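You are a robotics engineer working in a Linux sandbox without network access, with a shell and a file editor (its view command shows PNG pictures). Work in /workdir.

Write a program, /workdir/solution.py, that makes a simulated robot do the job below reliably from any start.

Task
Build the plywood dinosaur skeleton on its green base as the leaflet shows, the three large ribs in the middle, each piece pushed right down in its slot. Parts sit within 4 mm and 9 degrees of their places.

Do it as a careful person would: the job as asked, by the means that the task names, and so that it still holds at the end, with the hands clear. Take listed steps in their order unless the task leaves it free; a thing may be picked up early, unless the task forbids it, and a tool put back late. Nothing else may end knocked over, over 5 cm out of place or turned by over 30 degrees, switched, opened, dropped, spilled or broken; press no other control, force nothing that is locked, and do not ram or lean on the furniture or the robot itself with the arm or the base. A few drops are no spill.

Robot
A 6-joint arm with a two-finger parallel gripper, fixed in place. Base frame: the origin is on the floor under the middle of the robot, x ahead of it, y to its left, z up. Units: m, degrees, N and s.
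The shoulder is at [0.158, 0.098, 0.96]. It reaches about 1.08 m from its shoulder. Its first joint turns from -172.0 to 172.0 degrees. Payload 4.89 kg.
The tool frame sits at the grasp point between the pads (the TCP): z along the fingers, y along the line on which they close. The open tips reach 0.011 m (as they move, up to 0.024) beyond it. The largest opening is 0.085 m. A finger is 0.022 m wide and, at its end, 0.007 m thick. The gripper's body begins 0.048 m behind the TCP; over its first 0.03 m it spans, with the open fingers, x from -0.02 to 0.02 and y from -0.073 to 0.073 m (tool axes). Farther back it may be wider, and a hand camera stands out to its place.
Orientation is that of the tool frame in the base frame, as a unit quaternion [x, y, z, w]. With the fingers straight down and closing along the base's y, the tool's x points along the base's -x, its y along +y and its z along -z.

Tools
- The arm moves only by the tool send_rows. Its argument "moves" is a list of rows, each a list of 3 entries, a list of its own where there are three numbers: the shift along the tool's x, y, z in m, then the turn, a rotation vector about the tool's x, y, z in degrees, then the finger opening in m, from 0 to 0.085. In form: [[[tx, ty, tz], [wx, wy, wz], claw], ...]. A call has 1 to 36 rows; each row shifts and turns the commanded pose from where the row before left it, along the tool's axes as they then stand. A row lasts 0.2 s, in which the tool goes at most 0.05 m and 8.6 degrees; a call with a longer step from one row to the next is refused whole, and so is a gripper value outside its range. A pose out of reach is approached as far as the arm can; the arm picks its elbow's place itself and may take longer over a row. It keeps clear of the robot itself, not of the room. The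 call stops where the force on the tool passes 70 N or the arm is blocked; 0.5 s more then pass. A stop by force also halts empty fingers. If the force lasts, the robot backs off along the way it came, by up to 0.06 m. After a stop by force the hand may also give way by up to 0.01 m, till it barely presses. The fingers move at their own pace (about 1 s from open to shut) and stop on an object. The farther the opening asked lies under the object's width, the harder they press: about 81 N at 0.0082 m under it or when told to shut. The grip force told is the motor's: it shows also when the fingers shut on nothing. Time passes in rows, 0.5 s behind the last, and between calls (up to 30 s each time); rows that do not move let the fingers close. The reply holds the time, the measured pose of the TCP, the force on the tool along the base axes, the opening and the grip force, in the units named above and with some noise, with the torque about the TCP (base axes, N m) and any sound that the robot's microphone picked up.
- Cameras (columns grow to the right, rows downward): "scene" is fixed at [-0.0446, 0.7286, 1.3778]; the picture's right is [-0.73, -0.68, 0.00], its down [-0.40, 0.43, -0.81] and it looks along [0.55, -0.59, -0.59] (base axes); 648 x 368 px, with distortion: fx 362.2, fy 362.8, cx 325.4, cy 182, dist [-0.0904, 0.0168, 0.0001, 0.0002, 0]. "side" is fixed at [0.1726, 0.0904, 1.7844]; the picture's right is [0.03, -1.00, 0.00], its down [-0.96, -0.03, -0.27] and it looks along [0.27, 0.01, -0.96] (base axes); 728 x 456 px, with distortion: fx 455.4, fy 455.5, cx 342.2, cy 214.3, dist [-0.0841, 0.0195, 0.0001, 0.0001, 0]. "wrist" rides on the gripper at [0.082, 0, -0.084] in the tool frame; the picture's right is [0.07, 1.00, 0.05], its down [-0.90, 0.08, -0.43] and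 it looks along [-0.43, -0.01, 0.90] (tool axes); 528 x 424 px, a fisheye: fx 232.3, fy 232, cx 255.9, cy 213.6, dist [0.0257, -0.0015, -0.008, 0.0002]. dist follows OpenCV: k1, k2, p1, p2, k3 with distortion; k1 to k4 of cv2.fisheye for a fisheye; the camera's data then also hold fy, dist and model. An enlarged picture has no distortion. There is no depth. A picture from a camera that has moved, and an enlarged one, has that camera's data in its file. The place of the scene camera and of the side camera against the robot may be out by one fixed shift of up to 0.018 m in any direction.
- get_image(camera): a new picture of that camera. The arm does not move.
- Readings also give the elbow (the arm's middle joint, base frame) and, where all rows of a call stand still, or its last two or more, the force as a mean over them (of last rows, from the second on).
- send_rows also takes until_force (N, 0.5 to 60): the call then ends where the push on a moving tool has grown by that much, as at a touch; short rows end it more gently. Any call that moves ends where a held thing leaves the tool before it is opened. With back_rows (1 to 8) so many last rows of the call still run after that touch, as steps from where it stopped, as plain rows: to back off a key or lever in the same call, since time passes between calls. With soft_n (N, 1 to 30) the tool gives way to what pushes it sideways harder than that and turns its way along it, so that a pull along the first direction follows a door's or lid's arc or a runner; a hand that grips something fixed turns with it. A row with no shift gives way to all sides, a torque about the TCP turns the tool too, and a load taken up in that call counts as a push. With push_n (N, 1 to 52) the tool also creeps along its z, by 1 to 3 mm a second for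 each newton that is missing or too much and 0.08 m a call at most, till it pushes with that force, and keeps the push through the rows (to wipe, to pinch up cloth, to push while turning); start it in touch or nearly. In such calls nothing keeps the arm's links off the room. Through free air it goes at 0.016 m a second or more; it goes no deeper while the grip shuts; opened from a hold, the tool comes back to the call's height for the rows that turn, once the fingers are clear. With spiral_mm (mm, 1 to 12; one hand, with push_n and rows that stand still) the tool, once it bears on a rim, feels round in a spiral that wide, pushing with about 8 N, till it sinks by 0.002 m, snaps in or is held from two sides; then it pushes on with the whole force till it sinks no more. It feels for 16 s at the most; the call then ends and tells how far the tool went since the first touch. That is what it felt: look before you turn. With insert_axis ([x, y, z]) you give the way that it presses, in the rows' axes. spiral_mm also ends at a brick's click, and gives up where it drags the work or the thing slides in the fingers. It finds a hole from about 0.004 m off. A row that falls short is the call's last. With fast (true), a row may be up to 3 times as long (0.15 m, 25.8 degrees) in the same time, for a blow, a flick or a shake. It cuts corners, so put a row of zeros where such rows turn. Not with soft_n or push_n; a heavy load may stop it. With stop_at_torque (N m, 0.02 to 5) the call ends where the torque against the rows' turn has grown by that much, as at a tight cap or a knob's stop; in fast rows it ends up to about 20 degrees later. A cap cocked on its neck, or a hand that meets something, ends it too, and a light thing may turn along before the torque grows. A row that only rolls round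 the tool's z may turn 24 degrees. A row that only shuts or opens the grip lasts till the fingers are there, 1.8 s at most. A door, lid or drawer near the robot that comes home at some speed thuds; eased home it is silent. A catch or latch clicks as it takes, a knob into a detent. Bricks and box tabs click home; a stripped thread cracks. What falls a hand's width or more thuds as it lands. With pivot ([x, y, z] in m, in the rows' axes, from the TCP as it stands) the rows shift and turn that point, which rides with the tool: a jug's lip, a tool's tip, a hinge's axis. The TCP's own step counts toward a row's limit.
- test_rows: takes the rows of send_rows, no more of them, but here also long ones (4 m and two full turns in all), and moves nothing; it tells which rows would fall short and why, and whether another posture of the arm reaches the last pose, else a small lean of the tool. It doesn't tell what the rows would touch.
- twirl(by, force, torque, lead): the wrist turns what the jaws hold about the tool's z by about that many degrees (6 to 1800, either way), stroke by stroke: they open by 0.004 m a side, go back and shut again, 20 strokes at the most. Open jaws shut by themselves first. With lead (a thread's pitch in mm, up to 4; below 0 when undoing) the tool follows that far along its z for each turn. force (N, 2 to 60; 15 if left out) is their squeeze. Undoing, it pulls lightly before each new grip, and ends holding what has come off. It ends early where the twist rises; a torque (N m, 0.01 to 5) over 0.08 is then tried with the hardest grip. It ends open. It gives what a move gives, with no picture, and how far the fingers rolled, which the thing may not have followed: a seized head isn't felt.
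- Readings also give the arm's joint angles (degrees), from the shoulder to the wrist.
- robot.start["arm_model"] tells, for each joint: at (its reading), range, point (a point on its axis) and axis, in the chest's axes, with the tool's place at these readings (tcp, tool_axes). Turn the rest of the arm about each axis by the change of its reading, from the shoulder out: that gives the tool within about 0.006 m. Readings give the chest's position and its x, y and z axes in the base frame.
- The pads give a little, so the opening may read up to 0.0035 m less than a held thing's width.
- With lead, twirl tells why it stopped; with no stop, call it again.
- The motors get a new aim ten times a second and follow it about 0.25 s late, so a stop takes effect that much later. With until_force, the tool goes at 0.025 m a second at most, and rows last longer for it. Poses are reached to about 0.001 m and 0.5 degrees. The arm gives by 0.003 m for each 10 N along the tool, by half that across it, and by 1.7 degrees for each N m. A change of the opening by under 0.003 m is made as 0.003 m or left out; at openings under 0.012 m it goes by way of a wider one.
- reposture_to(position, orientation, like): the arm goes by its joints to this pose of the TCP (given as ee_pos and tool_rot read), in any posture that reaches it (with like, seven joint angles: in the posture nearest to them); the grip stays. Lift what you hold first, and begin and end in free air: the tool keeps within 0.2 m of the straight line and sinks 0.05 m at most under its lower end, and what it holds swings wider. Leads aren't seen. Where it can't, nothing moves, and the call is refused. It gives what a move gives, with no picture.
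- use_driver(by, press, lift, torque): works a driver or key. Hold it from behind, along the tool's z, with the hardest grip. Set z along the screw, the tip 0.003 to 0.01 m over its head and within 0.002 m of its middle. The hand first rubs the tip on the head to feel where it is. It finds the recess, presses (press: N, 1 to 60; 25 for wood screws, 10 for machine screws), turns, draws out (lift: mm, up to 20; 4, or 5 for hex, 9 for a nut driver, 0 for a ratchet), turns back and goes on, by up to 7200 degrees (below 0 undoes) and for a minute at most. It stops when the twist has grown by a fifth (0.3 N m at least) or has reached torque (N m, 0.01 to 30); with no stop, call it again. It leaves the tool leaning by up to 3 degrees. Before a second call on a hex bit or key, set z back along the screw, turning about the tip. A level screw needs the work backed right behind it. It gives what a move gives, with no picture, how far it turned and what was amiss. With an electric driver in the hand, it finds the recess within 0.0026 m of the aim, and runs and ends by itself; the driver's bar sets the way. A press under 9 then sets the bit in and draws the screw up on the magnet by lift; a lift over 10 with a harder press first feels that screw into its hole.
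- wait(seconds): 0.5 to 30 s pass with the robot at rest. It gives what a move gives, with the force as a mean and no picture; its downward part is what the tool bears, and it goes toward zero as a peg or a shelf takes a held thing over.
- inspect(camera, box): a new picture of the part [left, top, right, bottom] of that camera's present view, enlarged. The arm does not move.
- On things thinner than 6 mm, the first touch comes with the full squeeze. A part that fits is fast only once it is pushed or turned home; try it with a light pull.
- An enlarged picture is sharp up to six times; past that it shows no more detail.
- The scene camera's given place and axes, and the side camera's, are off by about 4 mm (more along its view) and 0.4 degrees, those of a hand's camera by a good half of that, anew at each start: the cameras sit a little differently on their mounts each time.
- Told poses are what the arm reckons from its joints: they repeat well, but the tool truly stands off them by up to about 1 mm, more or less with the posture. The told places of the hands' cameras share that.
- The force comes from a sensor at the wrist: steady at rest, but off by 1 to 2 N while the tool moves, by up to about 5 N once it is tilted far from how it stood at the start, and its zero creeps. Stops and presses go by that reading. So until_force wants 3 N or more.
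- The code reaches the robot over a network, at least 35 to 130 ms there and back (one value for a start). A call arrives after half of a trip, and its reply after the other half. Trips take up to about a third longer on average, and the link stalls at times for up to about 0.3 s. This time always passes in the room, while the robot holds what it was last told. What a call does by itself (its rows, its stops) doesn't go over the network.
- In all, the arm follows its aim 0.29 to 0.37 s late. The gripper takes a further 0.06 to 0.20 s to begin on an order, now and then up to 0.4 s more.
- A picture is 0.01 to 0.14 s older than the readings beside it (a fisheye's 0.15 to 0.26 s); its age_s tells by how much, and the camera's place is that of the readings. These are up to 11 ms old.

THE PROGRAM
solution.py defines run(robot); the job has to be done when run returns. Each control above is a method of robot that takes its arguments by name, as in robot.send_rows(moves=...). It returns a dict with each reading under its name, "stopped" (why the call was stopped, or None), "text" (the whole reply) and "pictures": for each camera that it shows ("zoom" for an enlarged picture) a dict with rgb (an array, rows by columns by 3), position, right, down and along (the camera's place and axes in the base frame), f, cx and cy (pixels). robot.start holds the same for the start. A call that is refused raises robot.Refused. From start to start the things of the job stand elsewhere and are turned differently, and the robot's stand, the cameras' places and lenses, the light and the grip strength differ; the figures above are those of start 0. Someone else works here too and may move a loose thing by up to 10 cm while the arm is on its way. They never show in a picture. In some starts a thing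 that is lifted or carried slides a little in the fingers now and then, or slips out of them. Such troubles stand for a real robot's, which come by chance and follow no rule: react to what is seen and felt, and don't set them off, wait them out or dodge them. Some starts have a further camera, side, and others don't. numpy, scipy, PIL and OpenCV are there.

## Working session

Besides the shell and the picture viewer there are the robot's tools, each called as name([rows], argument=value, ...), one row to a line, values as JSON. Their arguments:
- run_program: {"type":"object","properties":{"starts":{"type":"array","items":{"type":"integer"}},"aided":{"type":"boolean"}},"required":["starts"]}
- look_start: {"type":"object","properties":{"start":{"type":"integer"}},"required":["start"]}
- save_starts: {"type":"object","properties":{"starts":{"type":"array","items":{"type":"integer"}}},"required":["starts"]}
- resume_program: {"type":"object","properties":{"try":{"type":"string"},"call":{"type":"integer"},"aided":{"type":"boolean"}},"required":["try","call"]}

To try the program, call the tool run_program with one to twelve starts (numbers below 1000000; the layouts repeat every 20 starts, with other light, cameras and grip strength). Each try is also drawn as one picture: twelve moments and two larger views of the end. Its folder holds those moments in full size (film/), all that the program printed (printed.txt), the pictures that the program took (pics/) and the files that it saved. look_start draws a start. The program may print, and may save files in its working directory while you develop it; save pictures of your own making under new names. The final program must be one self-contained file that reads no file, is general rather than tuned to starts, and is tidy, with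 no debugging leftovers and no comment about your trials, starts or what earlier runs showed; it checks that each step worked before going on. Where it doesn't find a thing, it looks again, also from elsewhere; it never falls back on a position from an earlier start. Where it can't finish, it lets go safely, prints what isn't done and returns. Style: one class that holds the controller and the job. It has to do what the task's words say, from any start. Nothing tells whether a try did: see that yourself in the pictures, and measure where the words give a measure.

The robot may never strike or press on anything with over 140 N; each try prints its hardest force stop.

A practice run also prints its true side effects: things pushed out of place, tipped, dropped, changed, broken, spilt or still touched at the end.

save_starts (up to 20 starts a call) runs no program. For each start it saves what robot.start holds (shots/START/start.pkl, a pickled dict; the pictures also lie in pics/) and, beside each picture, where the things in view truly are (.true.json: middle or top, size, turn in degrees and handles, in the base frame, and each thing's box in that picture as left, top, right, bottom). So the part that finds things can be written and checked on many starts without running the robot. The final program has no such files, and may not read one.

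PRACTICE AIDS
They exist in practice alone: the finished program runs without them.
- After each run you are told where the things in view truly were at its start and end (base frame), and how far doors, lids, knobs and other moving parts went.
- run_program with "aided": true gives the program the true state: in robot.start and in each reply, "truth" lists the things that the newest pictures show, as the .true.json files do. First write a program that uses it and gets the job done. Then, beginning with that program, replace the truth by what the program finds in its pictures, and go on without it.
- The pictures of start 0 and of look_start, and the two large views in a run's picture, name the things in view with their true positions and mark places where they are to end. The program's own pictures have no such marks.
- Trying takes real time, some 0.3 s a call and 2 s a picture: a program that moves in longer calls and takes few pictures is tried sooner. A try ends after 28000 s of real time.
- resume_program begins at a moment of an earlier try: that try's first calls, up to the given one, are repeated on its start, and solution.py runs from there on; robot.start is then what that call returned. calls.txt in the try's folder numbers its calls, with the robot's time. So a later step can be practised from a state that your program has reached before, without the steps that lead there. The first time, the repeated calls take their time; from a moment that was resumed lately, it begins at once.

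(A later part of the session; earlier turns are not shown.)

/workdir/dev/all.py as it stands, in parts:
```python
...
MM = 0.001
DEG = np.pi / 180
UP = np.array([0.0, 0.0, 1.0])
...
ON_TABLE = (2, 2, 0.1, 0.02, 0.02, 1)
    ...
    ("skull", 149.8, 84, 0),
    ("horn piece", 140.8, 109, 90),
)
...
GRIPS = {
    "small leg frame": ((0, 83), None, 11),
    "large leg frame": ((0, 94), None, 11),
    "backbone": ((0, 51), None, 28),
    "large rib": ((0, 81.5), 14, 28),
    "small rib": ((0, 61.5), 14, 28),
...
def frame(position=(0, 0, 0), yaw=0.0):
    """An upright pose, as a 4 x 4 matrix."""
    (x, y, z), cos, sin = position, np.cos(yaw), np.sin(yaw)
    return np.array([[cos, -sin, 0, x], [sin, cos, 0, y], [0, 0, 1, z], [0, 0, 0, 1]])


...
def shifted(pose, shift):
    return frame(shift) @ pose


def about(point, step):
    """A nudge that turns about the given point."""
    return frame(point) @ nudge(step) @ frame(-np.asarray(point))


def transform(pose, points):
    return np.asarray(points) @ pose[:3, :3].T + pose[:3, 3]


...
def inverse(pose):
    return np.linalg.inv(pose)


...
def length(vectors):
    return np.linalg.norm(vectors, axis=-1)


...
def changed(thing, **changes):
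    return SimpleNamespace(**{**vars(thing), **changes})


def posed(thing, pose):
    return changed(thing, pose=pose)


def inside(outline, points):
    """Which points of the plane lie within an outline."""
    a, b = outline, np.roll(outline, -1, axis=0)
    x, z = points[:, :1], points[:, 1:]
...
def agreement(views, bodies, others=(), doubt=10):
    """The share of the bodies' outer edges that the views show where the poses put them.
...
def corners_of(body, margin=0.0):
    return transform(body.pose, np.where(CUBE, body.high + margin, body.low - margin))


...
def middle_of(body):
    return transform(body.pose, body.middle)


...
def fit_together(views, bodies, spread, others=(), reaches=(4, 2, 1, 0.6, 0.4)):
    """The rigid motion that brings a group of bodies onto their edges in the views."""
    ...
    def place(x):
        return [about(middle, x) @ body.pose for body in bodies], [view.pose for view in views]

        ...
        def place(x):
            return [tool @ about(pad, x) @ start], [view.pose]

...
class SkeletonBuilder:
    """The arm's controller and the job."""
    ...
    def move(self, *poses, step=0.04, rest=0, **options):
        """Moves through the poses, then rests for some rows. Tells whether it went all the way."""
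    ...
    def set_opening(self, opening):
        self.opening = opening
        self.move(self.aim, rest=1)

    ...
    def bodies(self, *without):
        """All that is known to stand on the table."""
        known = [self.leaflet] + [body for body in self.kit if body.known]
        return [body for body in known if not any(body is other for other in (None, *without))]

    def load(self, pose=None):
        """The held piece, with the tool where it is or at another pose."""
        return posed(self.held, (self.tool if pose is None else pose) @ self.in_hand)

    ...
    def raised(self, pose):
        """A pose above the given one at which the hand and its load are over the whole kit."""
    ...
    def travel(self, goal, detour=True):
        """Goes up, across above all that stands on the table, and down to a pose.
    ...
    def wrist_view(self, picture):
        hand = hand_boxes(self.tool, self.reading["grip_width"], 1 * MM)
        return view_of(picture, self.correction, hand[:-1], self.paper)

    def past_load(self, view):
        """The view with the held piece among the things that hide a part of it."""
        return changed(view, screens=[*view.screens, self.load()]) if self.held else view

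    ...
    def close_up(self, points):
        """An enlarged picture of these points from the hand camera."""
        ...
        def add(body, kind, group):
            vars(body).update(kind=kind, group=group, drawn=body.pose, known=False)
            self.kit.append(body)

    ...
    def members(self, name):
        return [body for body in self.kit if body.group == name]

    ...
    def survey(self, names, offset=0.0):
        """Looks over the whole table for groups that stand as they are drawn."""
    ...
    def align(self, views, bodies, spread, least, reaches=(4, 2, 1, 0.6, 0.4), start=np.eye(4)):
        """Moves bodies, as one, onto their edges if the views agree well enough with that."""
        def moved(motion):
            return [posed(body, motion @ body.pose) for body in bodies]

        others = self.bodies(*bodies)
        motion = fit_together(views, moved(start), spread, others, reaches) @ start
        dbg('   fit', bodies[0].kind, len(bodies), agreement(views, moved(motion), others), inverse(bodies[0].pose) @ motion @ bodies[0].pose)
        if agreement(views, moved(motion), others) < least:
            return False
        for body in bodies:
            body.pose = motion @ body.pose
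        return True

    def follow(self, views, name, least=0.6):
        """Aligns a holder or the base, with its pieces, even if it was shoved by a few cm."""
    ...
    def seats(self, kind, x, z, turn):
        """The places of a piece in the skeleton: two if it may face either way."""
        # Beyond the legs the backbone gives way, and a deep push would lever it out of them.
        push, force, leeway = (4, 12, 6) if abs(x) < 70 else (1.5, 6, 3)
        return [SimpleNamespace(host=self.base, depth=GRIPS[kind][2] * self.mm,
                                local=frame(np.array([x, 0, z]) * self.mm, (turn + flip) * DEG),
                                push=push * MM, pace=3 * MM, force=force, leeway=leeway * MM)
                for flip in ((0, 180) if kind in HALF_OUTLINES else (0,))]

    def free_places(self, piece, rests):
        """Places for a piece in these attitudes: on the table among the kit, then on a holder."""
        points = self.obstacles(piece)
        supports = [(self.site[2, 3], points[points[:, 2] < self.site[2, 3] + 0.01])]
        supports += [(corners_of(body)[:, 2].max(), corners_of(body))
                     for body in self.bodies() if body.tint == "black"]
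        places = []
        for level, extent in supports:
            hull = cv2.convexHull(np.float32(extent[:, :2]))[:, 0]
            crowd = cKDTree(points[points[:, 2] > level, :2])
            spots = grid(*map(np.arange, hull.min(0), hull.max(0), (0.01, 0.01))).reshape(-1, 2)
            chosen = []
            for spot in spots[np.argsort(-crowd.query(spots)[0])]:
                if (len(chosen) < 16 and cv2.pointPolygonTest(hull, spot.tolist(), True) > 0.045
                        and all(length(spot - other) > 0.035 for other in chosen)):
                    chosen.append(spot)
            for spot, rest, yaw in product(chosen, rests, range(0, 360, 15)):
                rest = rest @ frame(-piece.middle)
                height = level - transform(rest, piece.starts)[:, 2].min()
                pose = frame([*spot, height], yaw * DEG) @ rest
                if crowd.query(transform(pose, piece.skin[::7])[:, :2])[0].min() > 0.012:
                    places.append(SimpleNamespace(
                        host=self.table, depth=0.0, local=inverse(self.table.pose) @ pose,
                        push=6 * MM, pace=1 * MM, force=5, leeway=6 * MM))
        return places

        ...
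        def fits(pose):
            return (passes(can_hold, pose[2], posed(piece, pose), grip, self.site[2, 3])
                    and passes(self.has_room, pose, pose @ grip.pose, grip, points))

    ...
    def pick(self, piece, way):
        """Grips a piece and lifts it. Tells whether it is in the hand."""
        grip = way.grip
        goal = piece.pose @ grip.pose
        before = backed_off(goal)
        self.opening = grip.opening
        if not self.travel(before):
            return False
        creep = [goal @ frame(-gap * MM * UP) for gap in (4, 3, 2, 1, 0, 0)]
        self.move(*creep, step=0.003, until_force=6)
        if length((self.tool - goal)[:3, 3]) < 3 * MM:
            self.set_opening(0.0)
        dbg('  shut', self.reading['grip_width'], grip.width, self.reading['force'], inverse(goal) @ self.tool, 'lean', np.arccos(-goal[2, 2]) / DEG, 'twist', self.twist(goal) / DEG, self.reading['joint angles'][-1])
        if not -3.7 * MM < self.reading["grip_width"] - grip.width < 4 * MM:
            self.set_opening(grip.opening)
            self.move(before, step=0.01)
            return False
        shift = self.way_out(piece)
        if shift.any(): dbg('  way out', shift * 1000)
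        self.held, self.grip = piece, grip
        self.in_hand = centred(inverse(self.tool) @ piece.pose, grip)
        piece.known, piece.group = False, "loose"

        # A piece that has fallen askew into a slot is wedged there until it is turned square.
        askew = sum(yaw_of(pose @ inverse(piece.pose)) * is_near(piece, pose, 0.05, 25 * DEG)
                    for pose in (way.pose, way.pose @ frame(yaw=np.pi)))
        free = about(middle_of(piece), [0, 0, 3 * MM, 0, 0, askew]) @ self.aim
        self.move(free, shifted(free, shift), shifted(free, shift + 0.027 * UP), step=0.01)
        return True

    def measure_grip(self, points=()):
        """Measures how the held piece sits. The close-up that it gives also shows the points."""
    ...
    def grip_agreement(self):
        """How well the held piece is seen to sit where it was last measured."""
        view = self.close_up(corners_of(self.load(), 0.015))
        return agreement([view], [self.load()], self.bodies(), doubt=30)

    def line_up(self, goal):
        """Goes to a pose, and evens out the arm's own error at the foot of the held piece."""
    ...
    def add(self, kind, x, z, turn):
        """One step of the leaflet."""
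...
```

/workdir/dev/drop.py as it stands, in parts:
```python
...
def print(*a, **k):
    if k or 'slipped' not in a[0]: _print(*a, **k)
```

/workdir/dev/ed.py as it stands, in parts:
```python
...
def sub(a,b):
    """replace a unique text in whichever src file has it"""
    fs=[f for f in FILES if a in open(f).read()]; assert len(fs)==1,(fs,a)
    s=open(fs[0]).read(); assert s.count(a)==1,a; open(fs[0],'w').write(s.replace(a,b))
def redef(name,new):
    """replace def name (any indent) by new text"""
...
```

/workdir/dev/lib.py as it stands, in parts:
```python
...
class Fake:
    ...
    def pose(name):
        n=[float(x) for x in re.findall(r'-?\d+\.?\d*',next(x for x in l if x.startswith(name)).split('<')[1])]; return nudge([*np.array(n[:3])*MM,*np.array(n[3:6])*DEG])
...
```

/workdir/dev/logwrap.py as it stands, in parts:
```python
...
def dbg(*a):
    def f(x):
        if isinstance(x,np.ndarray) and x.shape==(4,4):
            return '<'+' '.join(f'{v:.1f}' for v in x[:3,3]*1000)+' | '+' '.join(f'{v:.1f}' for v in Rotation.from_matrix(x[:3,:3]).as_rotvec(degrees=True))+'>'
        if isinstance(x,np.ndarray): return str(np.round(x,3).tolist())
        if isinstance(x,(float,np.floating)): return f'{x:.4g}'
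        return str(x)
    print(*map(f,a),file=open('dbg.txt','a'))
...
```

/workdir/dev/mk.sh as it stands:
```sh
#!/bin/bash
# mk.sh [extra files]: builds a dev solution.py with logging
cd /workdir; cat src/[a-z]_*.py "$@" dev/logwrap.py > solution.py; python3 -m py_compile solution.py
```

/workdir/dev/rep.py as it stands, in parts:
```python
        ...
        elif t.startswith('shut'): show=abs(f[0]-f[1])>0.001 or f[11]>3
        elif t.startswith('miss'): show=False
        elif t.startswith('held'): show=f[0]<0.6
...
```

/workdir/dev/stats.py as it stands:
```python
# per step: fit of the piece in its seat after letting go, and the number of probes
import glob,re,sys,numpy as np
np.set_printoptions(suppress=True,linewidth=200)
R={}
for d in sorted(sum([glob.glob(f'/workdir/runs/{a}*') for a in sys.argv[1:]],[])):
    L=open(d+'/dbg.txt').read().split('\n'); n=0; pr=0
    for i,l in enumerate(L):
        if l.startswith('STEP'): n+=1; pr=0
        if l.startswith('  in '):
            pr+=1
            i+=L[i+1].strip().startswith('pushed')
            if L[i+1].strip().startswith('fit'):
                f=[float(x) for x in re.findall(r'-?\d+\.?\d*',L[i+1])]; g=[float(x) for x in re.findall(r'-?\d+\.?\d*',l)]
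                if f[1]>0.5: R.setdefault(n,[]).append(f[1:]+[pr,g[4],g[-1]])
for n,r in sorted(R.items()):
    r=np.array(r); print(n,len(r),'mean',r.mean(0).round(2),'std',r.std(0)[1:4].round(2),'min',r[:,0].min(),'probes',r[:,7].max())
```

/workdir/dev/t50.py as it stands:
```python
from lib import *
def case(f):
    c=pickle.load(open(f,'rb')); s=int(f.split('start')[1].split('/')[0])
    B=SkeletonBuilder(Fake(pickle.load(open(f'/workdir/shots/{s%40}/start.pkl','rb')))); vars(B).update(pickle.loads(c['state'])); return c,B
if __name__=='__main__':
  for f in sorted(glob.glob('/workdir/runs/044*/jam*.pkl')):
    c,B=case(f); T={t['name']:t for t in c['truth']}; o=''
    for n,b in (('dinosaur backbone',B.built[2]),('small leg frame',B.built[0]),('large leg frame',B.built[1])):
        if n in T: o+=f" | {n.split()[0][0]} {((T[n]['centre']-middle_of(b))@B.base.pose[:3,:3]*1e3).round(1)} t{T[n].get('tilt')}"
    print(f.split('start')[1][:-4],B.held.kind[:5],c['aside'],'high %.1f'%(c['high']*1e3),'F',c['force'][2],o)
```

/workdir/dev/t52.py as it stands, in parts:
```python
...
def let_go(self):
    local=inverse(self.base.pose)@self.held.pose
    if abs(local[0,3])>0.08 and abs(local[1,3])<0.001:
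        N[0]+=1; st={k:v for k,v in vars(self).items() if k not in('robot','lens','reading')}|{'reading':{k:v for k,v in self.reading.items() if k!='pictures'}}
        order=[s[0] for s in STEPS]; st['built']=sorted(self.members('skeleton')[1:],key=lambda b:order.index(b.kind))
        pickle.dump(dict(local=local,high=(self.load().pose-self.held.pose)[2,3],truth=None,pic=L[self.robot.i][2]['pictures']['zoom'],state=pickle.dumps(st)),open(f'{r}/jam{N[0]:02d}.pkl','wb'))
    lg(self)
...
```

```bash
cd /workdir/dev && cat > t53.py <<'E'
from t50 import *
def sag(self,view):
    upper,foot=self.built[2:],self.load().pose[:3,3]
    others=self.bodies(*upper)
    pivot=min((transform(leg.pose,leg.high*UP) for leg in self.built[:2]),key=lambda top:length(top-foot))-14*self.mm*UP
    lever=np.cross(UP,foot-pivot); fits=[]
    for depth in (0,4,8,12):
        start=about(pivot,[0,0,0,*lever*depth*MM/(lever@lever)])
        mv=lambda m:[posed(b,m@b.pose) for b in upper]
        motion=fit_together([view],mv(start),(1,1,1,.5,.5,.5),others,(3,1.5,1))@start
        s=(foot-transform(motion,foot))[2]*1e3
        fits.append((agreement([view],mv(motion),others,30),s))
    return np.array(fits)
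R=[]
for f in sorted(glob.glob('/workdir/runs/0[34]*/jam*.pkl')):
    c,B=case(f); x=c['local'][0,3]; true=None
    if c['truth']:
        T={t['name']:t for t in c['truth']}
        d=((T['dinosaur backbone']['centre']-middle_of(B.built[2]))@B.base.pose[:3,:3]*1e3)
        if abs(d[0])>6: continue
        true=T['dinosaur backbone']['tilt']*DEG*(abs(x)-66*B.mm)*1e3
    R.append((f.split('runs/')[1][:-4],round(x/B.mm),c['high']*1e3,true,sag(B,B.past_load(B.wrist_view(c['pic'])))))
pickle.dump(R,open('sag.pkl','wb'))
E
python3 t53.py; cat > t54.py <<'E'
import pickle,numpy as np
np.set_printoptions(suppress=True,linewidth=200,precision=1)
R=pickle.load(open('sag.pkl','rb'))
for pen in (0.005,0.012):
  print('pen',pen)
  def g(r): F=r[4]; return F[(F[:,0]-pen*np.abs(F[:,1])).argmax(),1]
  for x in sorted({r[1] for r in R}):
    print(x,'normal',np.sort([g(r)+r[2] for r in R if r[1]==x and r[3] is None]))
    print('    off-in',np.array([g(r)+r[2] for r in R if r[1]==x and r[3] is not None and r[2]<3 and r[3]+r[2]<4]),'jam',np.array([g(r)+r[2] for r in R if r[1]==x and r[3] is not None and r[2]<3 and r[3]+r[2]>=4]))
E
python3 t54.py
```

```text
pen 0.005
-142 normal [-0.6 -0.5 -0.4 -0.2 -0.2 -0.1 -0.1 -0.   0.3  0.4  0.4  0.4  0.4  0.5  0.5  0.7  0.8  0.8  1.   1.3]
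    off-in [ 0.8  0.5 -0. ] jam [6.2]
-118 normal [-0.3 -0.1  0.3  0.3  0.4  0.4  0.5  0.5  0.6  0.8  0.9  0.9  0.9  1.3  1.4  1.4  1.7  1.9  2.1  2.5]
    off-in [0.1 2.3 0.3 0.3 0.2 1.9 2.1 2.  0.7 0.6] jam [12.  11.3 10.8  9.  11.9 11.4  9.7 10.1]
-94 normal [-0.6 -0.4 -0.   0.1  0.1  0.2  0.3  0.3  0.5  0.5  0.7  0.8  1.   1.4  1.8  1.9  1.9  3.   3.8  3.8]
    off-in [-0.5  0.1  0.8  1.2  1.1  0.1  1.7  3.3  0.4] jam []
92 normal [-1.5 -0.8 -0.8 -0.5 -0.4 -0.3 -0.3  0.2  0.2  0.3  0.4  0.4  0.7  1.1  1.4  1.6  1.7  1.7  2.5  2.6]
    off-in [1.  1.7 1.3 0.9] jam []
141 normal [-1.2 -1.1 -0.9 -0.6 -0.4 -0.3 -0.   0.2  0.4  0.4  0.5  0.6  0.7  0.7  0.9  1.   1.1  1.2  1.2  1.5]
    off-in [0.3 0.5 0.  0.8] jam [11.4]
150 normal [-1.3 -0.9 -0.8 -0.8 -0.8 -0.6 -0.6 -0.5 -0.4  0.1  0.9  1.2  1.3  1.3  1.4  1.7  1.9  2.2  2.2  2.4]
    off-in [ 0.  -1.1 -0.9] jam []
pen 0.012
-142 normal [-0.6 -0.5 -0.4 -0.2 -0.2 -0.2 -0.1 -0.1 -0.  -0.   0.4  0.4  0.4  0.4  0.5  0.5  0.7  0.8  0.8  1. ]
    off-in [ 0.6  0.5 -0. ] jam [6.2]
-118 normal [-0.3 -0.2 -0.1 -0.   0.2  0.3  0.3  0.4  0.4  0.5  0.5  0.6  0.6  0.8  0.9  0.9  0.9  1.4  1.7  2.5]
    off-in [ 0.1  0.6  0.3  0.3  0.2 -0.2  0.2  0.5  0.7  0.6] jam [12.  11.3 10.8  9.  11.9 11.4  9.7 10.1]
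-94 normal [-1.2 -0.8 -0.6 -0.4 -0.   0.1  0.1  0.2  0.3  0.3  0.5  0.5  0.7  0.8  1.   1.4  1.8  1.9  3.   3.8]
    off-in [-0.5  0.1  0.8  1.2  1.1  0.1  1.7  3.3  0.4] jam []
92 normal [-1.5 -0.8 -0.8 -0.5 -0.4 -0.3 -0.3  0.2  0.2  0.3  0.4  0.4  0.7  1.1  1.4  1.6  1.7  1.7  2.5  2.6]
    off-in [1.  1.7 1.3 0.9] jam []
141 normal [-1.2 -1.1 -0.9 -0.6 -0.4 -0.3 -0.   0.2  0.4  0.4  0.5  0.6  0.7  0.7  0.9  1.   1.1  1.2  1.2  1.5]
    off-in [0.3 0.5 0.  0.8] jam [11.4]
150 normal [-1.3 -0.9 -0.8 -0.8 -0.8 -0.6 -0.6 -0.5 -0.4  0.1  0.5  0.9  0.9  1.   1.1  1.4  1.7  2.2  2.2  2.4]
    off-in [ 0.  -1.1 -0.9] jam []
```

```bash
cd /workdir/dev && cat > t55.py <<'E'
from t50 import *
R=[]
for f in sorted(glob.glob('/workdir/runs/04*/jam*.pkl')):
    c,B=case(f); T={t['name']:t for t in c['truth']}; x=c['local'][0,3]
    d=((T['dinosaur backbone']['centre']-middle_of(B.built[2]))@B.base.pose[:3,:3]*1e3)
    if abs(d[0])>6: continue
    a=c['local'][:2,:2]@c['aside']; gap=c['high']*1e3+T['dinosaur backbone']['tilt']*DEG*(abs(x)-66*B.mm)*1e3
    R.append((round(x/B.mm),round(a[0]*np.sign(x),1)+0,round(gap)))
for x in sorted({r[0] for r in R}):
    print(x,{float(a):[r[2] for r in R if r[:2]==(x,a)] for a in sorted({r[1] for r in R if r[0]==x})})
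E
python3 t55.py; python3 stats.py 031 032 033
```

```text
-142 {-1.8: [0], 0.0: [15, 0], 1.8: [0], 3.5: [6]}
-118 {-1.8: [13, 0, 13, 0, 0, 12], 0.0: [10, 11, 12, 11, 0, 0], 1.8: [-1, 0, 0, 11, 0, 1], 3.5: [10, 10, 12, 11]}
-94 {-1.8: [13, 0, 13], 0.0: [0, 0, 0, 0, 0, 0], 1.8: [-1, 0, 10], 3.5: [13, 14, 12]}
92 {-3.5: [14], -1.8: [1], 0.0: [1, 1], 1.8: [2]}
141 {-1.8: [10], 0.0: [-1, 0], 1.8: [0], 3.5: [0]}
150 {0.0: [0, 22, 25, -1], 1.8: [2]}
0 6 mean [ 0.98 -0.08 -0.    0.33  0.02 -0.05  0.1   1.   -0.27  0.5 ] std [0.29 0.45 0.39] min 0.978 probes 1.0
1 20 mean [ 0.96 -0.08 -0.02 -0.59  0.09  0.01  0.02  1.   -0.2   5.18] std [0.44 0.29 0.22] min 0.9103 probes 1.0
2 21 mean [ 0.97 -0.22  0.03  0.31 -0.17  0.01  0.03  1.05 -0.27  7.78] std [0.51 0.33 0.2 ] min 0.8438 probes 2.0
3 20 mean [ 0.91  0.07 -0.26  0.38  0.04  0.   -0.09  1.   -0.35  8.55] std [0.19 0.3  0.29] min 0.7982 probes 1.0
4 20 mean [ 0.97 -0.03  0.02  0.46  0.07  0.02 -0.02  1.05 -0.14  8.82] std [0.41 0.22 0.28] min 0.9452 probes 2.0
5 20 mean [ 0.96 -0.19 -0.01  0.47  0.16  0.06 -0.03  1.   -0.16  8.9 ] std [0.28 0.39 0.22] min 0.9337 probes 1.0
6 21 mean [ 0.96 -0.28  0.05  0.44  0.17  0.04 -0.03  1.05 -0.12  8.91] std [0.26 0.22 0.26] min 0.8909 probes 2.0
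7 20 mean [ 0.9   0.04 -0.14  0.   -0.16  0.01 -0.01  1.    0.32  9.39] std [0.4  0.24 0.21] min 0.8065 probes 1.0
8 20 mean [ 0.91  0.01 -0.05 -0.24 -0.24  0.02 -0.02  1.    0.38  8.43] std [0.31 0.21 0.17] min 0.8413 probes 1.0
9 20 mean [ 0.96 -0.12  0.05  0.18 -0.03  0.04 -0.05  1.    0.76  2.57] std [0.29 0.19 0.25] min 0.891 probes 1.0
10 20 mean [ 0.95 -0.02 -0.06  0.14 -0.02  0.06  0.06  1.    1.1   1.38] std [0.34 0.32 0.35] min 0.8908 probes 1.0
11 20 mean [ 0.96 -0.11 -0.06  0.14 -0.02  0.06  0.03  1.    1.15  0.9 ] std [0.37 0.22 0.26] min 0.9341 probes 1.0
12 20 mean [ 0.95 -0.52 -0.2  -0.82 -0.    0.14  0.12  1.   -0.08  2.72] std [0.39 0.49 0.28] min 0.9254 probes 1.0
13 20 mean [ 0.97  0.1  -0.02 -0.18  0.02 -0.03  0.08  1.    0.75  1.63] std [0.24 0.39 0.27] min 0.9524 probes 1.0
14 20 mean [ 0.97  0.03 -0.13  0.08 -0.24 -0.03  0.02  1.    1.28  0.69] std [0.29 0.29 0.32] min 0.9396 probes 1.0
```

```bash
cd /workdir/dev && cat ed.py && grep -n "def put" -A42 ../src/p_job.py | head -60
```

```text
import glob,re
FILES=sorted(glob.glob('/workdir/src/[a-z]_*.py'))
def sub(a,b):
    """replace a unique text in whichever src file has it"""
    fs=[f for f in FILES if a in open(f).read()]; assert len(fs)==1,(fs,a)
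    s=open(fs[0]).read(); assert s.count(a)==1,a; open(fs[0],'w').write(s.replace(a,b))
def redef(name,new):
    """replace def name (any indent) by new text"""
    f,=[f for f in FILES if re.search(rf'^ {{0,4}}def {name}\(',open(f).read(),re.M)]
    L=open(f).read().split('\n')
    i=next(i for i,l in enumerate(L) if re.match(rf' {{0,4}}def {name}\(',l)); ind=len(L[i])-len(L[i].lstrip())
    j=i+1
    while j<len(L) and (not L[j].strip() or len(L[j])-len(L[j].lstrip())>ind): j+=1
    while not L[j-1].strip(): j-=1
    L[i:j]=new.strip('\n').split('\n') if new else []
    open(f,'w').write('\n'.join(L))
223:    def put(self, place):
224-        """Pushes the held piece down into a place and lets go. Tells whether it went in."""
225-        def goal(height, aside=(0, 0)):
226-            pose = place.host.pose @ place.local @ frame(np.append(aside, 0) * MM)
227-            return shifted(pose @ inverse(self.in_hand), height * UP)
228-
229-        skeleton = self.members("skeleton") * (place.host is self.base)
230-        for offset in (0.05, -0.08, None):
231-            if not self.travel(self.raised(goal(0))):
232-                return False
233-            wide = self.measure_grip([corners_of(body, 0.01) for body in skeleton])
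234-            if not skeleton or self.follow([wide], "skeleton", 0.5):
235-                break
236-            if not offset:
237-                raise RuntimeError("the skeleton no longer looks as it was built")
238-            dbg('BASE MOVED')
239-            self.survey(["skeleton"], offset)
240-            for body in skeleton:
241-                body.known = True
242-
243-        for aside in PROBES:
244-            self.move(goal(place.depth + 0.01), rest=2)
245-            close = self.measure_grip()
246-            if skeleton:
247-                self.align([wide, close], skeleton, ON_TABLE, 0.45, (2, 1, 0.6, 0.4))
248-            self.line_up(goal(place.depth + 3 * MM, aside))
249-            unmoved = self.grip_agreement()
250-            self.move(shifted(self.aim, -(place.depth + 3 * MM + place.push) * UP),
251-                      step=place.pace, rest=2, until_force=place.force)
252-            dbg('  in', aside, inverse(goal(0)) @ self.tool, self.reading['force'])
253-            if (self.tool - goal(0))[2, 3] < place.leeway and self.grip_agreement() > unmoved / 2:
254-                self.held.pose = place.host.pose @ place.local
255-                self.let_go()
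256-                return True
257-            self.move(goal(place.depth + 3 * MM, aside), step=place.pace)
258-        return False
259-
260-    def let_go(self):
261-        self.held.known, self.held = True, None
262-        self.set_opening(self.grip.opening)
263-        self.move(backed_off(self.aim), step=0.015)
264-
265-    def set_aside(self):
```

```bash
cd /workdir/dev && python3 - <<'E'
from ed import *
redef('put','''
    def tool_over(self, place, height=0.0, aside=(0, 0)):
        """The tool's pose with the held piece above a place, and so many mm beside it."""
        pose = place.host.pose @ place.local @ frame(np.append(aside, 0) * MM)
        return shifted(pose @ inverse(self.in_hand), height * UP)

    def approach(self, place):
        """Takes the held piece close over a place and measures both. Tells whether it got there."""
        skeleton = self.members("skeleton") * (place.host is self.base)
        for offset in (0.05, -0.08, None):
            if not self.travel(self.raised(self.tool_over(place))):
                return False
            wide = self.measure_grip([corners_of(body, 0.01) for body in skeleton])
            if not skeleton or self.follow([wide], "skeleton", 0.5):
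                break
            if not offset:
                raise RuntimeError("the skeleton no longer looks as it was built")
            dbg('BASE MOVED')
            self.survey(["skeleton"], offset)
            for body in skeleton:
                body.known = True
        self.move(self.tool_over(place, place.depth + 0.01), rest=2)
        close = self.measure_grip()
        if skeleton:
            self.align([wide, close], skeleton, ON_TABLE, 0.45, (2, 1, 0.6, 0.4))
        return True

    def sag(self, place):
        """How far the held piece is seen to press its seat down by rocking the backbone."""
        if place.host is not self.base or abs(place.local[0, 3]) < 100 * self.mm:
            return 0.0
        view = self.past_load(self.close_up(corners_of(self.load(), 0.015)))
        upper, foot = self.built[2:], self.load().pose[:3, 3]
        others = self.bodies(*upper)
        leg = min(self.built[:2], key=lambda leg: length(middle_of(leg) - foot))
        pivot = transform(leg.pose, (leg.high[2] - 14 * self.mm) * UP)
        axis = np.cross(UP, foot - pivot)
        fits = []
        for depth in (0, 4, 8, 12):
            start = about(pivot, [0, 0, 0, *axis * depth * MM / (axis @ axis)])
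            motion = fit_together([view], moved(upper, start), (1, 1, 1, 0.5, 0.5, 0.5), others,
                                  (3, 1.5, 1)) @ start
            sag = (foot - transform(motion, foot))[2]
            merit = agreement([view], moved(upper, motion), others, doubt=30)
            fits.append((merit - 0.012 * abs(sag) / MM, sag))
        dbg('   sag', max(fits)[1] * 1000)
        return max(fits)[1]

    def put(self, place):
        """Pushes the held piece down into a place and lets go. Tells whether it went in."""
        height = place.depth + 3 * MM
        for aside in PROBES:
            if not self.approach(place):
                break
            self.line_up(self.tool_over(place, height, aside))
            start, unmoved = self.aim, self.grip_agreement()
            self.move(shifted(start, -(height + place.push) * UP),
                      step=place.pace, rest=2, until_force=place.force)
            short = (self.tool - self.tool_over(place))[2, 3]
            dbg('  in', aside, inverse(self.tool_over(place)) @ self.tool, self.reading['force'])
            if (short < place.leeway and self.grip_agreement() > unmoved / 2
                    and short + self.sag(place) < place.leeway + 2 * MM):
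                self.held.pose = place.host.pose @ place.local
                self.let_go()
                return True
            self.move(start, step=place.pace)
        return False
''')
sub('''    return changed(thing, pose=pose)
''','''    return changed(thing, pose=pose)


def moved(bodies, motion):
    return [posed(body, motion @ body.pose) for body in bodies]
''')
sub('''        def moved(motion):
            return [posed(body, motion @ body.pose) for body in bodies]

''','')
sub('fit_together(views, moved(start), spread','fit_together(views, moved(bodies, start), spread')
sub("len(bodies), agreement(views, moved(motion), others)","len(bodies), agreement(views, moved(bodies, motion), others)")
sub("if agreement(views, moved(motion), others) < least","if agreement(views, moved(bodies, motion), others) < least")
sub('''            self.set_opening(grip.opening)
            self.move(before, step=0.01)
''','''            piece.known = piece.group != "loose"
            self.set_opening(grip.opening)
            self.move(before, step=0.01)
''')
sub('("horn piece", 140.8, 109, 90)','("horn piece", 141.2, 109, 90)')
E
sed -i "s/        elif t.startswith('miss'): show=False/        elif t.startswith('miss'): show=False\n        elif t.startswith('sag'): show=f[0]>3.5/" rep.py
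cat > jam2.py <<'E'

_P0=PROBES; _put=SkeletonBuilder.put; _seen=set()
def _put2(self,place):
    global PROBES
    x=round(place.local[0,3]/self.mm); PROBES=_P0
    if place.host is self.base and x not in _seen:
        _seen.add(x); r=np.random.default_rng([abs(x),int(self.robot.start['ee_pos'][0]*1e4)%997])
        e={141:-2.2,-118:r.choice([-2.2,3.5]),-142:r.choice([-3,3.5])}.get(x,r.choice([-2.5,2.5]))*(np.sign(x) or 1)
        PROBES=(tuple(map(float,(np.array([e,0])@place.local[:2,:2]).round(1))),)+_P0
    return _put(self,place)
SkeletonBuilder.put=_put2
E
cd .. && dev/mk.sh dev/jam2.py
```

```text
(no output)
```

run_program(starts=[134,0,2,7,11], aided=true)

```text
start 134: the program ran to its end; ended at 585 s after 323 calls; force stops 0; side effects: none; picture: runs/045_start134/film.png
truly, at the start (base frame, m): small leg frame middle [0.181, 0.674, 0.796], turned 136.0 degrees; large leg frame middle [0.224, 0.718, 0.801], turned 136.0 degrees; large rib middle [0.65, 0.266, 0.789], turned 133.0 degrees; large rib middle [0.716, 0.194, 0.789], turned 133.0 degrees; large rib middle [0.727, 0.271, 0.789], turned 133.0 degrees; small rib middle [0.606, 0.224, 0.779], turned 133.0 degrees; small rib middle [0.671, 0.153, 0.779], turned 133.0 degrees; tail bone middle [0.549, 0.197, 0.763], turned 133.0 degrees; tail bone middle [0.594, 0.148, 0.763], turned 133.0 degrees; tail bone middle [0.639, 0.099, 0.763], turned 133.0 degrees; neck frill middle [0.139, 0.631, 0.781], turned 136.0 degrees; horn piece middle [0.141, 0.544, 0.769], turned 136.0 degrees; dinosaur skull middle [0.079, 0.519, 0.758], turned 129.0 degrees; dinosaur backbone middle [0.337, 0.327, 0.786], turned -45.0 degrees; rib holder middle [0.661, 0.209, 0.743],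 turned -47.0 degrees; backbone holder middle [0.336, 0.327, 0.776], turned -45.0 degrees
truly, at the end (base frame, m): small leg frame middle [0.379, 0.49, 0.795], turned 39.0 degrees; large leg frame middle [0.465, 0.385, 0.8], turned 39.0 degrees; large rib middle [0.41, 0.452, 0.843], turned 40.0 degrees; large rib middle [0.424, 0.435, 0.844], turned 39.0 degrees; large rib middle [0.438, 0.418, 0.843], turned 39.0 degrees; small rib middle [0.396, 0.468, 0.85], turned -141.0 degrees; small rib middle [0.453, 0.4, 0.849], turned 39.0 degrees; tail bone middle [0.485, 0.362, 0.842], turned 39.0 degrees; tail bone middle [0.217, 0.456, 0.757], turned -180.0 degrees; tail bone middle [0.639, 0.099, 0.763], turned 133.0 degrees; neck frill middle [0.139, 0.631, 0.781], turned 136.0 degrees; horn piece middle [0.141, 0.544, 0.769], turned 136.0 degrees; dinosaur skull middle [0.079, 0.519, 0.758], turned 129.0 degrees; dinosaur backbone middle [0.424, 0.435, 0.833], turned -50.0 degrees; backbone holder middle [0.336, 0.328, 0.776], turned -45.0 degrees; skeleton base middle [0.421, 0.439, 0.743], turned -51.0 degrees
Stopped: the skeleton no longer looks as it was built. Not put in: tail bone, tail bone, neck frill, skull, horn piece.

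start 0: the program ran to its end; ended at 646 s after 349 calls; force stops 0; side effects: none; picture: runs/045_start0/film.png
truly, at the start (base frame, m): small leg frame middle [0.291, 0.475, 0.796], turned 118.0 degrees; large leg frame middle [0.341, 0.502, 0.801], turned 118.0 degrees; large rib middle [0.677, -0.018, 0.79], turned 130.0 degrees; large rib middle [0.736, -0.089, 0.79], turned 130.0 degrees; large rib middle [0.751, -0.017, 0.79], turned 130.0 degrees; small rib middle [0.633, -0.055, 0.78], turned 130.0 degrees; small rib middle [0.692, -0.125, 0.78], turned 130.0 degrees; tail bone middle [0.578, -0.078, 0.764], turned 130.0 degrees; tail bone middle [0.618, -0.127, 0.764], turned 130.0 degrees; tail bone middle [0.659, -0.175, 0.764], turned 130.0 degrees; neck frill middle [0.24, 0.448, 0.782], turned 118.0 degrees; horn piece middle [0.218, 0.368, 0.771], turned 118.0 degrees; dinosaur skull middle [0.437, 0.553, 0.76], turned -90.0 degrees; dinosaur backbone middle [0.359, 0.172, 0.786], turned -53.0 degrees; rib holder middle [0.684, -0.072, 0.745], turned -50.0 degrees
truly, at the end (base frame, m): small leg frame middle [0.45, 0.299, 0.795], turned 42.0 degrees; large leg frame middle [0.536, 0.204, 0.8], turned 42.0 degrees; large rib middle [0.481, 0.265, 0.84], turned 42.0 degrees; large rib middle [0.495, 0.249, 0.841], turned 42.0 degrees; large rib middle [0.509, 0.233, 0.84], turned 42.0 degrees; small rib middle [0.467, 0.28, 0.847], turned 42.0 degrees; small rib middle [0.524, 0.218, 0.846], turned 42.0 degrees; tail bone middle [0.555, 0.183, 0.839], turned 42.0 degrees; tail bone middle [0.804, 0.105, 0.759], turned 180.0 degrees; tail bone middle [0.659, -0.175, 0.764], turned 130.0 degrees; neck frill middle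 [0.24, 0.448, 0.782], turned 118.0 degrees; horn piece middle [0.218, 0.368, 0.771], turned 118.0 degrees; dinosaur skull middle [0.437, 0.553, 0.76], turned -90.0 degrees; dinosaur backbone middle [0.495, 0.249, 0.831], turned -48.0 degrees; rib holder middle [0.684, -0.072, 0.745], turned -50.0 degrees; leaflet middle [0.695, 0.39, 0.865], turned -60.0 degrees
The tail bone slipped out of the fingers.
Stopped: the skeleton no longer looks as it was built. Not put in: tail bone, tail bone, neck frill, skull, horn piece.

start 2: the program ran to its end; ended at 685 s after 411 calls; force stops 0; side effects: none; picture: runs/045_start2/film.png
truly, at the start (base frame, m): small leg frame middle [0.257, 0.614, 0.795], turned 135.0 degrees; large leg frame middle [0.297, 0.654, 0.8], turned 135.0 degrees; large rib middle [0.647, 0.156, 0.789], turned 118.0 degrees; large rib middle [0.689, 0.076, 0.789], turned 118.0 degrees; large rib middle [0.718, 0.142, 0.789], turned 118.0 degrees; small rib middle [0.597, 0.13, 0.78], turned 118.0 degrees; small rib middle [0.639, 0.049, 0.78], turned 118.0 degrees; tail bone middle [0.539, 0.118, 0.764], turned 118.0 degrees; tail bone middle [0.568, 0.063, 0.764], turned 118.0 degrees; tail bone middle [0.597, 0.008, 0.764], turned 118.0 degrees; neck frill middle [0.217, 0.574, 0.781], turned 135.0 degrees; horn piece middle [0.218, 0.493, 0.77], turned 135.0 degrees; dinosaur skull middle [0.092, 0.523, 0.76], turned 134.0 degrees; dinosaur backbone middle [0.347, 0.246, 0.786], turned -61.0 degrees; skeleton base middle [0.439, 0.359, 0.745], turned -67.0 degrees; leaflet middle [0.621, 0.518, 0.879], turned -52.0 degrees
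truly, at the end (base frame, m): small leg frame middle [0.414, 0.416, 0.794], turned 23.0 degrees; large leg frame middle [0.464, 0.302, 0.799], turned 23.0 degrees; large rib middle [0.431, 0.378, 0.831], turned -157.0 degrees; large rib middle [0.439, 0.359, 0.834], turned -157.0 degrees; large rib middle [0.447, 0.34, 0.835], turned -157.0 degrees; small rib middle [0.423, 0.397, 0.835], turned -157.0 degrees; small rib middle [0.456, 0.321, 0.843], turned -157.0 degrees; tail bone middle [0.474, 0.278, 0.841], turned 23.0 degrees; tail bone middle [0.484, 0.257, 0.83], turned 23.0 degrees; tail bone middle [0.493, 0.236, 0.819], turned 23.0 degrees; neck frill middle [0.405, 0.439, 0.849], turned 23.0 degrees; horn piece middle [0.387, 0.481, 0.867], turned -157.0 degrees; dinosaur skull middle [0.383, 0.489, 0.839], turned -67.0 degrees; dinosaur backbone middle [0.44, 0.358, 0.824], turned -67.0 degrees; skeleton base middle [0.439, 0.359, 0.745], turned -67.0 degrees; leaflet middle [0.621, 0.518, 0.879], turned -52.0 degrees

start 7: the program ran to its end; ended at 636 s after 348 calls; force stops 0; side effects: none; picture: runs/045_start7/film.png
truly, at the start (base frame, m): small leg frame middle [0.147, 0.708, 0.797], turned 132.0 degrees; large leg frame middle [0.194, 0.75, 0.802], turned 132.0 degrees; large rib middle [0.637, 0.305, 0.79], turned 137.0 degrees; large rib middle [0.711, 0.236, 0.79], turned 137.0 degrees; large rib middle [0.717, 0.316, 0.79], turned 137.0 degrees; small rib middle [0.594, 0.258, 0.78], turned 137.0 degrees; small rib middle [0.668, 0.189, 0.78], turned 137.0 degrees; tail bone middle [0.537, 0.225, 0.762], turned 137.0 degrees; tail bone middle [0.588, 0.178, 0.762], turned 137.0 degrees; tail bone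 middle [0.639, 0.13, 0.762], turned 137.0 degrees; neck frill middle [0.1, 0.666, 0.781], turned 132.0 degrees; horn piece middle [0.096, 0.575, 0.769], turned 132.0 degrees; dinosaur skull middle [0.303, 0.859, 0.758], turned 165.0 degrees; dinosaur backbone middle [0.312, 0.39, 0.787], turned -35.0 degrees; rib holder middle [0.653, 0.247, 0.741], turned -43.0 degrees; backbone holder middle [0.311, 0.391, 0.777], turned -35.0 degrees
truly, at the end (base frame, m): small leg frame middle [0.365, 0.543, 0.796], turned 52.0 degrees; large leg frame middle [0.476, 0.455, 0.802], turned 51.0 degrees; large rib middle [0.405, 0.512, 0.846], turned 51.0 degrees; large rib middle [0.423, 0.497, 0.847], turned 51.0 degrees; large rib middle [0.441, 0.482, 0.846], turned 51.0 degrees; small rib middle [0.387, 0.526, 0.854], turned 51.0 degrees; small rib middle [0.46, 0.468, 0.853], turned 51.0 degrees; tail bone middle [0.501, 0.435, 0.845], turned 51.0 degrees; tail bone middle [0.519, 0.42, 0.831], turned 52.0 degrees; tail bone middle [0.742, 0.447, 0.756], turned 180.0 degrees; neck frill middle [0.1, 0.666, 0.781], turned 132.0 degrees; horn piece middle [0.096, 0.575, 0.769], turned 132.0 degrees; dinosaur skull middle [0.303, 0.859, 0.758], turned 165.0 degrees; dinosaur backbone middle [0.423, 0.497, 0.836], turned -39.0 degrees; rib holder middle [0.653, 0.247, 0.741], turned -43.0 degrees; leaflet middle [0.541, 0.681, 0.864], turned -46.0 degrees
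Stopped: the skeleton no longer looks as it was built. Not put in: tail bone, neck frill, skull, horn piece.

start 11: the program ran to its end; ended at 646 s after 368 calls; force stops 0; side effects: none; picture: runs/045_start11/film.png
truly, at the start (base frame, m): small leg frame middle [0.482, 0.555, 0.79], turned 117.0 degrees; large leg frame middle [0.532, 0.579, 0.795], turned 117.0 degrees; large rib middle [0.68, -0.091, 0.784], turned 90.0 degrees; large rib middle [0.679, -0.18, 0.784], turned 90.0 degrees; large rib middle [0.735, -0.136, 0.784], turned 90.0 degrees; small rib middle [0.624, -0.091, 0.775], turned 90.0 degrees; small rib middle [0.624, -0.18, 0.775], turned 90.0 degrees; tail bone middle [0.568, -0.074, 0.76], turned 90.0 degrees; tail bone middle [0.568, -0.135, 0.76], turned 90.0 degrees; tail bone middle [0.568, -0.196, 0.76], turned 90.0 degrees; neck frill middle [0.432, 0.53, 0.776], turned 117.0 degrees; horn piece middle [0.408, 0.453, 0.766], turned 117.0 degrees; dinosaur skull middle [0.285, 0.416, 0.756], turned -37.0 degrees; dinosaur backbone middle [0.393, 0.113, 0.781], turned -68.0 degrees; rib holder middle [0.652, -0.136, 0.741], turned -90.0 degrees; leaflet middle [0.735, 0.232, 0.862], turned -66.0 degrees
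truly, at the end (base frame, m): small leg frame middle [0.501, 0.251, 0.789], turned 9.0 degrees; large leg frame middle [0.52, 0.128, 0.794], turned 9.0 degrees; large rib middle [0.508, 0.206, 0.833], turned -171.0 degrees; large rib middle [0.511, 0.186, 0.834], turned 9.0 degrees; large rib middle [0.514, 0.166, 0.833], turned 9.0 degrees; small rib middle [0.505, 0.226, 0.84], turned -171.0 degrees; small rib middle [0.517, 0.145, 0.839], turned 9.0 degrees; tail bone middle [0.524, 0.1, 0.832], turned 9.0 degrees; tail bone middle [0.528, 0.079, 0.82], turned 9.0 degrees; tail bone middle [0.346, 0.293, 0.754], turned 180.0 degrees; neck frill middle [0.432, 0.53, 0.776], turned 117.0 degrees; horn piece middle [0.408, 0.453, 0.766], turned 117.0 degrees; dinosaur skull middle [0.285, 0.416, 0.756], turned -37.0 degrees; dinosaur backbone middle [0.511, 0.186, 0.824], turned -81.0 degrees; backbone holder middle [0.392, 0.114, 0.772], turned -68.0 degrees; skeleton base middle [0.51, 0.191, 0.741], turned -81.0 degrees
Stopped: the skeleton no longer looks as it was built. Not put in: tail bone, neck frill, skull, horn piece.
```

```bash
cd /workdir/dev && python3 rep.py 045 | grep -v "truth\|slid\|fit\|held\|shut" | cut -c1-120; python3 - <<'E'
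from ed import *
sub('''    def sag(self, place):
        """How far the held piece is seen to press its seat down by rocking the backbone."""
        if place.host is not self.base or abs(place.local[0, 3]) < 100 * self.mm:
            return 0.0
''','''    def sag(self):
        """How far the held piece is seen to press its seat down by rocking the backbone."""
''')
redef('put','''
    def press(self, place, bottom):
        """Pushes the held piece down toward a pose. Tells whether it got right into the place."""
        unmoved = self.grip_agreement()
        for height in (*place.pauses, -place.push):
            arrived = self.move(shifted(bottom, height * UP), step=place.pace, rest=2,
                                until_force=place.force)
            if place.pauses and self.sag() > 5.7 * MM - height / 3:
                return False
            if not arrived:
                break
        return ((self.tool - self.tool_over(place))[2, 3] < place.leeway
                and self.grip_agreement() > unmoved / 2)

    def put(self, place):
        """Puts the held piece into a place and lets go. Tells whether it went in."""
        height = place.depth + 3 * MM
        for aside in PROBES:
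            if not self.approach(place):
                break
            self.line_up(self.tool_over(place, height, aside))
            start = self.aim
            if self.press(place, shifted(start, -height * UP)):
                dbg('  in', aside, inverse(self.tool_over(place)) @ self.tool, self.reading['force'])
                self.held.pose = place.host.pose @ place.local
                self.let_go()
                return True
            dbg('  NOT in', aside, inverse(self.tool_over(place)) @ self.tool, self.reading['force'])
            self.move(start, step=place.pace)
        return False
''')
sub('''        return [SimpleNamespace(host=self.base, depth=GRIPS[kind][2] * self.mm,
''','''        pauses = (8 * MM, 5 * MM) if abs(x) > 100 else ()
        return [SimpleNamespace(host=self.base, depth=GRIPS[kind][2] * self.mm, pauses=pauses,
''')
sub("push=6 * MM, pace=1 * MM, force=5","pauses=(), push=6 * MM, pace=1 * MM, force=5")
E
cd .. && dev/mk.sh dev/jam2.py
```

```text
== 045_start0 steps 10 The tail bone slipped out of the fingers.
Stopped: the skeleton no longer looks as it was built. Not put in: tail bone, tail bone, neck frill, skull, horn piece.
   1: in (-0.0, 2.5) <-0.1 -2.2 -10.7 | -0.0 -0.1 -0.0> [-0.6, 0.2, 2.0]
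   2: in (0.0, -2.5) <0.5 2.0 -11.2 | -0.2 0.0 -0.0> [-0.1, 0.1, 1.2]
   3: in (2.5, 0.0) <1.5 0.5 -12.7 | -0.0 -0.1 0.0> [0.2, 0.1, 0.4]
   4: in (-0.0, 2.5) <-3.0 0.1 -13.7 | 0.1 -0.1 0.1> [0.1, 0.2, 2.7]
   7: in (-0.0, 2.5) <-3.5 0.4 -13.0 | -0.1 -0.0 -0.1> [-0.6, -0.1, 2.0]
   8: in (0.0, -2.5) <2.1 0.8 -13.2 | -0.1 -0.1 0.4> [-0.8, 0.4, 2.2]
   9: SLIPPED tail bone 244 <562.8 108.5 934.6 | -36.5 -176.0 -0.0>
   9: cloud 270 [0.566, 0.066, 0.758]
   9: poses tail bone 1.971 [0.928]
   9: FOUND tail bone 0.9279 <565.7 66.2 737.7 | -0.1 -0.1 80.6>
   10: sag 11.59
   10: BASE MOVED
   10: upright base [0.489, 0.375, 0.375, 0.489, 0.135, 0.135, 0.135, 0.135]
   10: skeleton 0.4887 <492.9 251.2 0.0 | 0.0 -0.0 132.5>
   10: BASE MOVED
   10: upright base [0.48, 0.377, 0.377, 0.48, 0.165, 0.176, 0.176, 0.165]
   10: skeleton 0.4802 <492.8 251.6 0.0 | 0.0 -0.0 132.4>
== 045_start2 steps 14 
   1: in (0.0, -2.5) <-0.6 2.2 -10.3 | -0.1 0.1 -0.3> [-0.1, 0.3, 1.6]
   2: in (-0.0, 2.5) <-0.1 -2.2 -10.0 | 0.2 -0.1 0.0> [0.4, 0.2, 1.3]
   3: in (2.5, 0.0) <2.6 -0.0 -11.5 | -0.0 0.5 -0.1> [0.5, -0.5, 0.2]
   4: in (-0.0, 2.5) <-2.3 -0.5 -13.4 | 0.0 0.2 0.1> [0.6, 0.1, 0.9]
   6: in (0.0, -2.5) <2.7 -0.7 -13.6 | 0.1 -0.2 -0.2> [-0.4, 0.4, 1.7]
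   7: in (-0.0, 2.5) <-3.0 -0.6 -12.7 | -0.2 0.0 0.1> [1.1, 0.0, 2.5]
   8: in (0.0, -2.5) <2.4 -0.3 -13.1 | -0.0 0.2 -0.0> [1.1, 0.5, 2.2]
   9: in (0.0, -2.5) <2.6 -0.0 -11.8 | -0.3 -0.0 0.2> [0.8, 0.1, 3.1]
   10: in (-0.0, 3.5) <-5.0 0.2 -4.2 | -0.1 -0.3 0.0> [0.7, -0.4, 2.3]
   11: sag 10.83
   12: in (0.0, -2.5) <-0.9 2.4 -12.0 | -0.3 0.0 0.1> [0.6, 0.7, 3.1]
   13: in (-2.5, 0.0) <-1.8 -0.2 -11.1 | -0.2 0.3 0.3> [-0.3, 2.0, 3.4]
== 045_start7 steps 11 Stopped: the skeleton no longer looks as it was built. Not put in: tail bone, neck frill, skull, 
   1: in (0.0, -2.5) <-1.6 2.1 -12.0 | -0.1 -0.1 -0.1> [-0.1, -0.1, 1.0]
   2: in (-0.0, 2.5) <-0.3 -2.7 -10.8 | 0.1 0.1 0.1> [-0.4, -0.3, 0.9]
   3: in (2.5, 0.0) <1.6 0.4 -14.2 | -0.0 -0.9 0.1> [-0.5, -0.1, 3.0]
   4: in (-0.0, 2.5) <-2.7 0.7 -16.0 | 0.1 -0.1 0.2> [-0.5, 0.2, 1.7]
   7: in (-0.0, 2.5) <-2.8 0.5 -14.8 | -0.0 0.1 0.2> [-0.5, 0.2, 1.0]
   8: in (0.0, -2.5) <2.8 0.1 -15.0 | 0.1 -0.2 -0.1> [0.0, 0.2, 1.3]
   10: in (-0.0, 3.5) <-4.9 0.0 -6.0 | -0.1 -0.6 0.3> [0.7, -0.7, 2.9]
   11: sag 7.724
   11: BASE MOVED
   11: upright base [0.486, 0.368, 0.368, 0.486, 0.119, 0.108, 0.108, 0.119]
   11: skeleton 0.4859 <421.2 499.1 0.0 | 0.0 0.0 141.7>
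   11: BASE MOVED
   11: upright base [0.472, 0.337, 0.337, 0.472, 0.127, 0.116, 0.116, 0.127]
   11: skeleton 0.4721 <421.8 498.9 0.0 | 0.0 -0.0 141.2>
== 045_start11 steps 11 Stopped: the skeleton no longer looks as it was built. Not put in: tail bone, neck frill, skull,
   1: in (-0.0, 2.5) <0.6 -2.6 -10.7 | -0.1 0.2 0.0> [-0.3, 0.0, 1.9]
   2: in (0.0, -2.5) <-0.3 2.7 -10.7 | 0.0 -0.2 0.0> [0.5, 0.4, 1.3]
   3: in (-2.5, 0.0) <-2.3 -0.2 -13.4 | 0.1 -0.3 -0.1> [0.6, 0.4, 1.1]
   4: in (0.0, -2.5) <2.9 -0.2 -13.4 | 0.4 -0.1 -0.0> [0.6, 0.7, 2.1]
   6: in (0.0, -2.5) <2.5 0.6 -13.5 | 0.1 0.1 -0.1> [0.0, 0.4, 1.1]
   8: in (-0.0, 2.5) <-2.7 0.4 -13.2 | -0.1 -0.2 -0.1> [0.7, 0.1, 1.1]
   9: in (0.0, -2.5) <2.6 0.2 -12.2 | 0.0 0.1 0.3> [0.3, 0.5, 2.0]
   10: in (-0.0, 3.5) <-5.3 0.2 -2.9 | 0.0 0.1 0.0> [0.0, -1.1, 3.3]
   10: sag 6.012
   11: sag 12.7
   11: BASE MOVED
   11: upright base [0.48, 0.374, 0.374, 0.48, 0.144, 0.129, 0.129, 0.144]
   11: skeleton 0.4804 <510.4 187.4 0.0 | 0.0 -0.0 98.7>
   11: BASE MOVED
   11: upright base [0.472, 0.386, 0.386, 0.472, 0.161, 0.144, 0.143, 0.161]
   11: skeleton 0.472 <509.5 188.3 0.0 | 0.0 -0.0 99.6>
== 045_start134 steps 10 Stopped: the skeleton no longer looks as it was built. Not put in: tail bone, tail bone, neck f
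   1: in (0.0, -2.5) <-0.5 3.1 -11.7 | 0.2 0.0 -0.0> [-0.1, 0.5, 0.4]
   2: in (-0.0, 2.5) <-0.6 -3.5 -11.9 | -0.2 0.1 -0.1> [0.0, 0.3, 0.3]
   3: in (-2.5, 0.0) <-2.8 -0.0 -14.7 | -0.1 -0.0 -0.0> [-0.5, 0.4, 1.3]
   4: in (-0.0, 2.5) <-3.1 0.1 -14.5 | 0.1 0.1 -0.1> [-0.4, 0.1, 1.5]
   7: in (0.0, -2.5) <2.5 0.1 -14.0 | 0.3 -0.0 -0.1> [-0.4, -0.1, 1.9]
   8: in (0.0, -2.5) <2.3 0.3 -14.0 | 0.1 -0.1 -0.1> [-0.1, 0.3, 1.9]
   10: in (-0.0, 3.5) <-4.6 0.2 -4.5 | -0.1 -0.2 -0.0> [-0.6, -0.1, 2.1]
   10: BASE MOVED
   10: upright base [0.494, 0.331, 0.331, 0.494, 0.136, 0.12, 0.12, 0.136]
   10: skeleton 0.4939 <423.8 437.4 0.0 | 0.0 -0.0 129.3>
   10: BASE MOVED
   10: upright base [0.462, 0.371, 0.371, 0.462, 0.122, 0.114, 0.114, 0.122]
   10: skeleton 0.4623 <424.4 436.4 0.0 | 0.0 -0.0 128.9>
```

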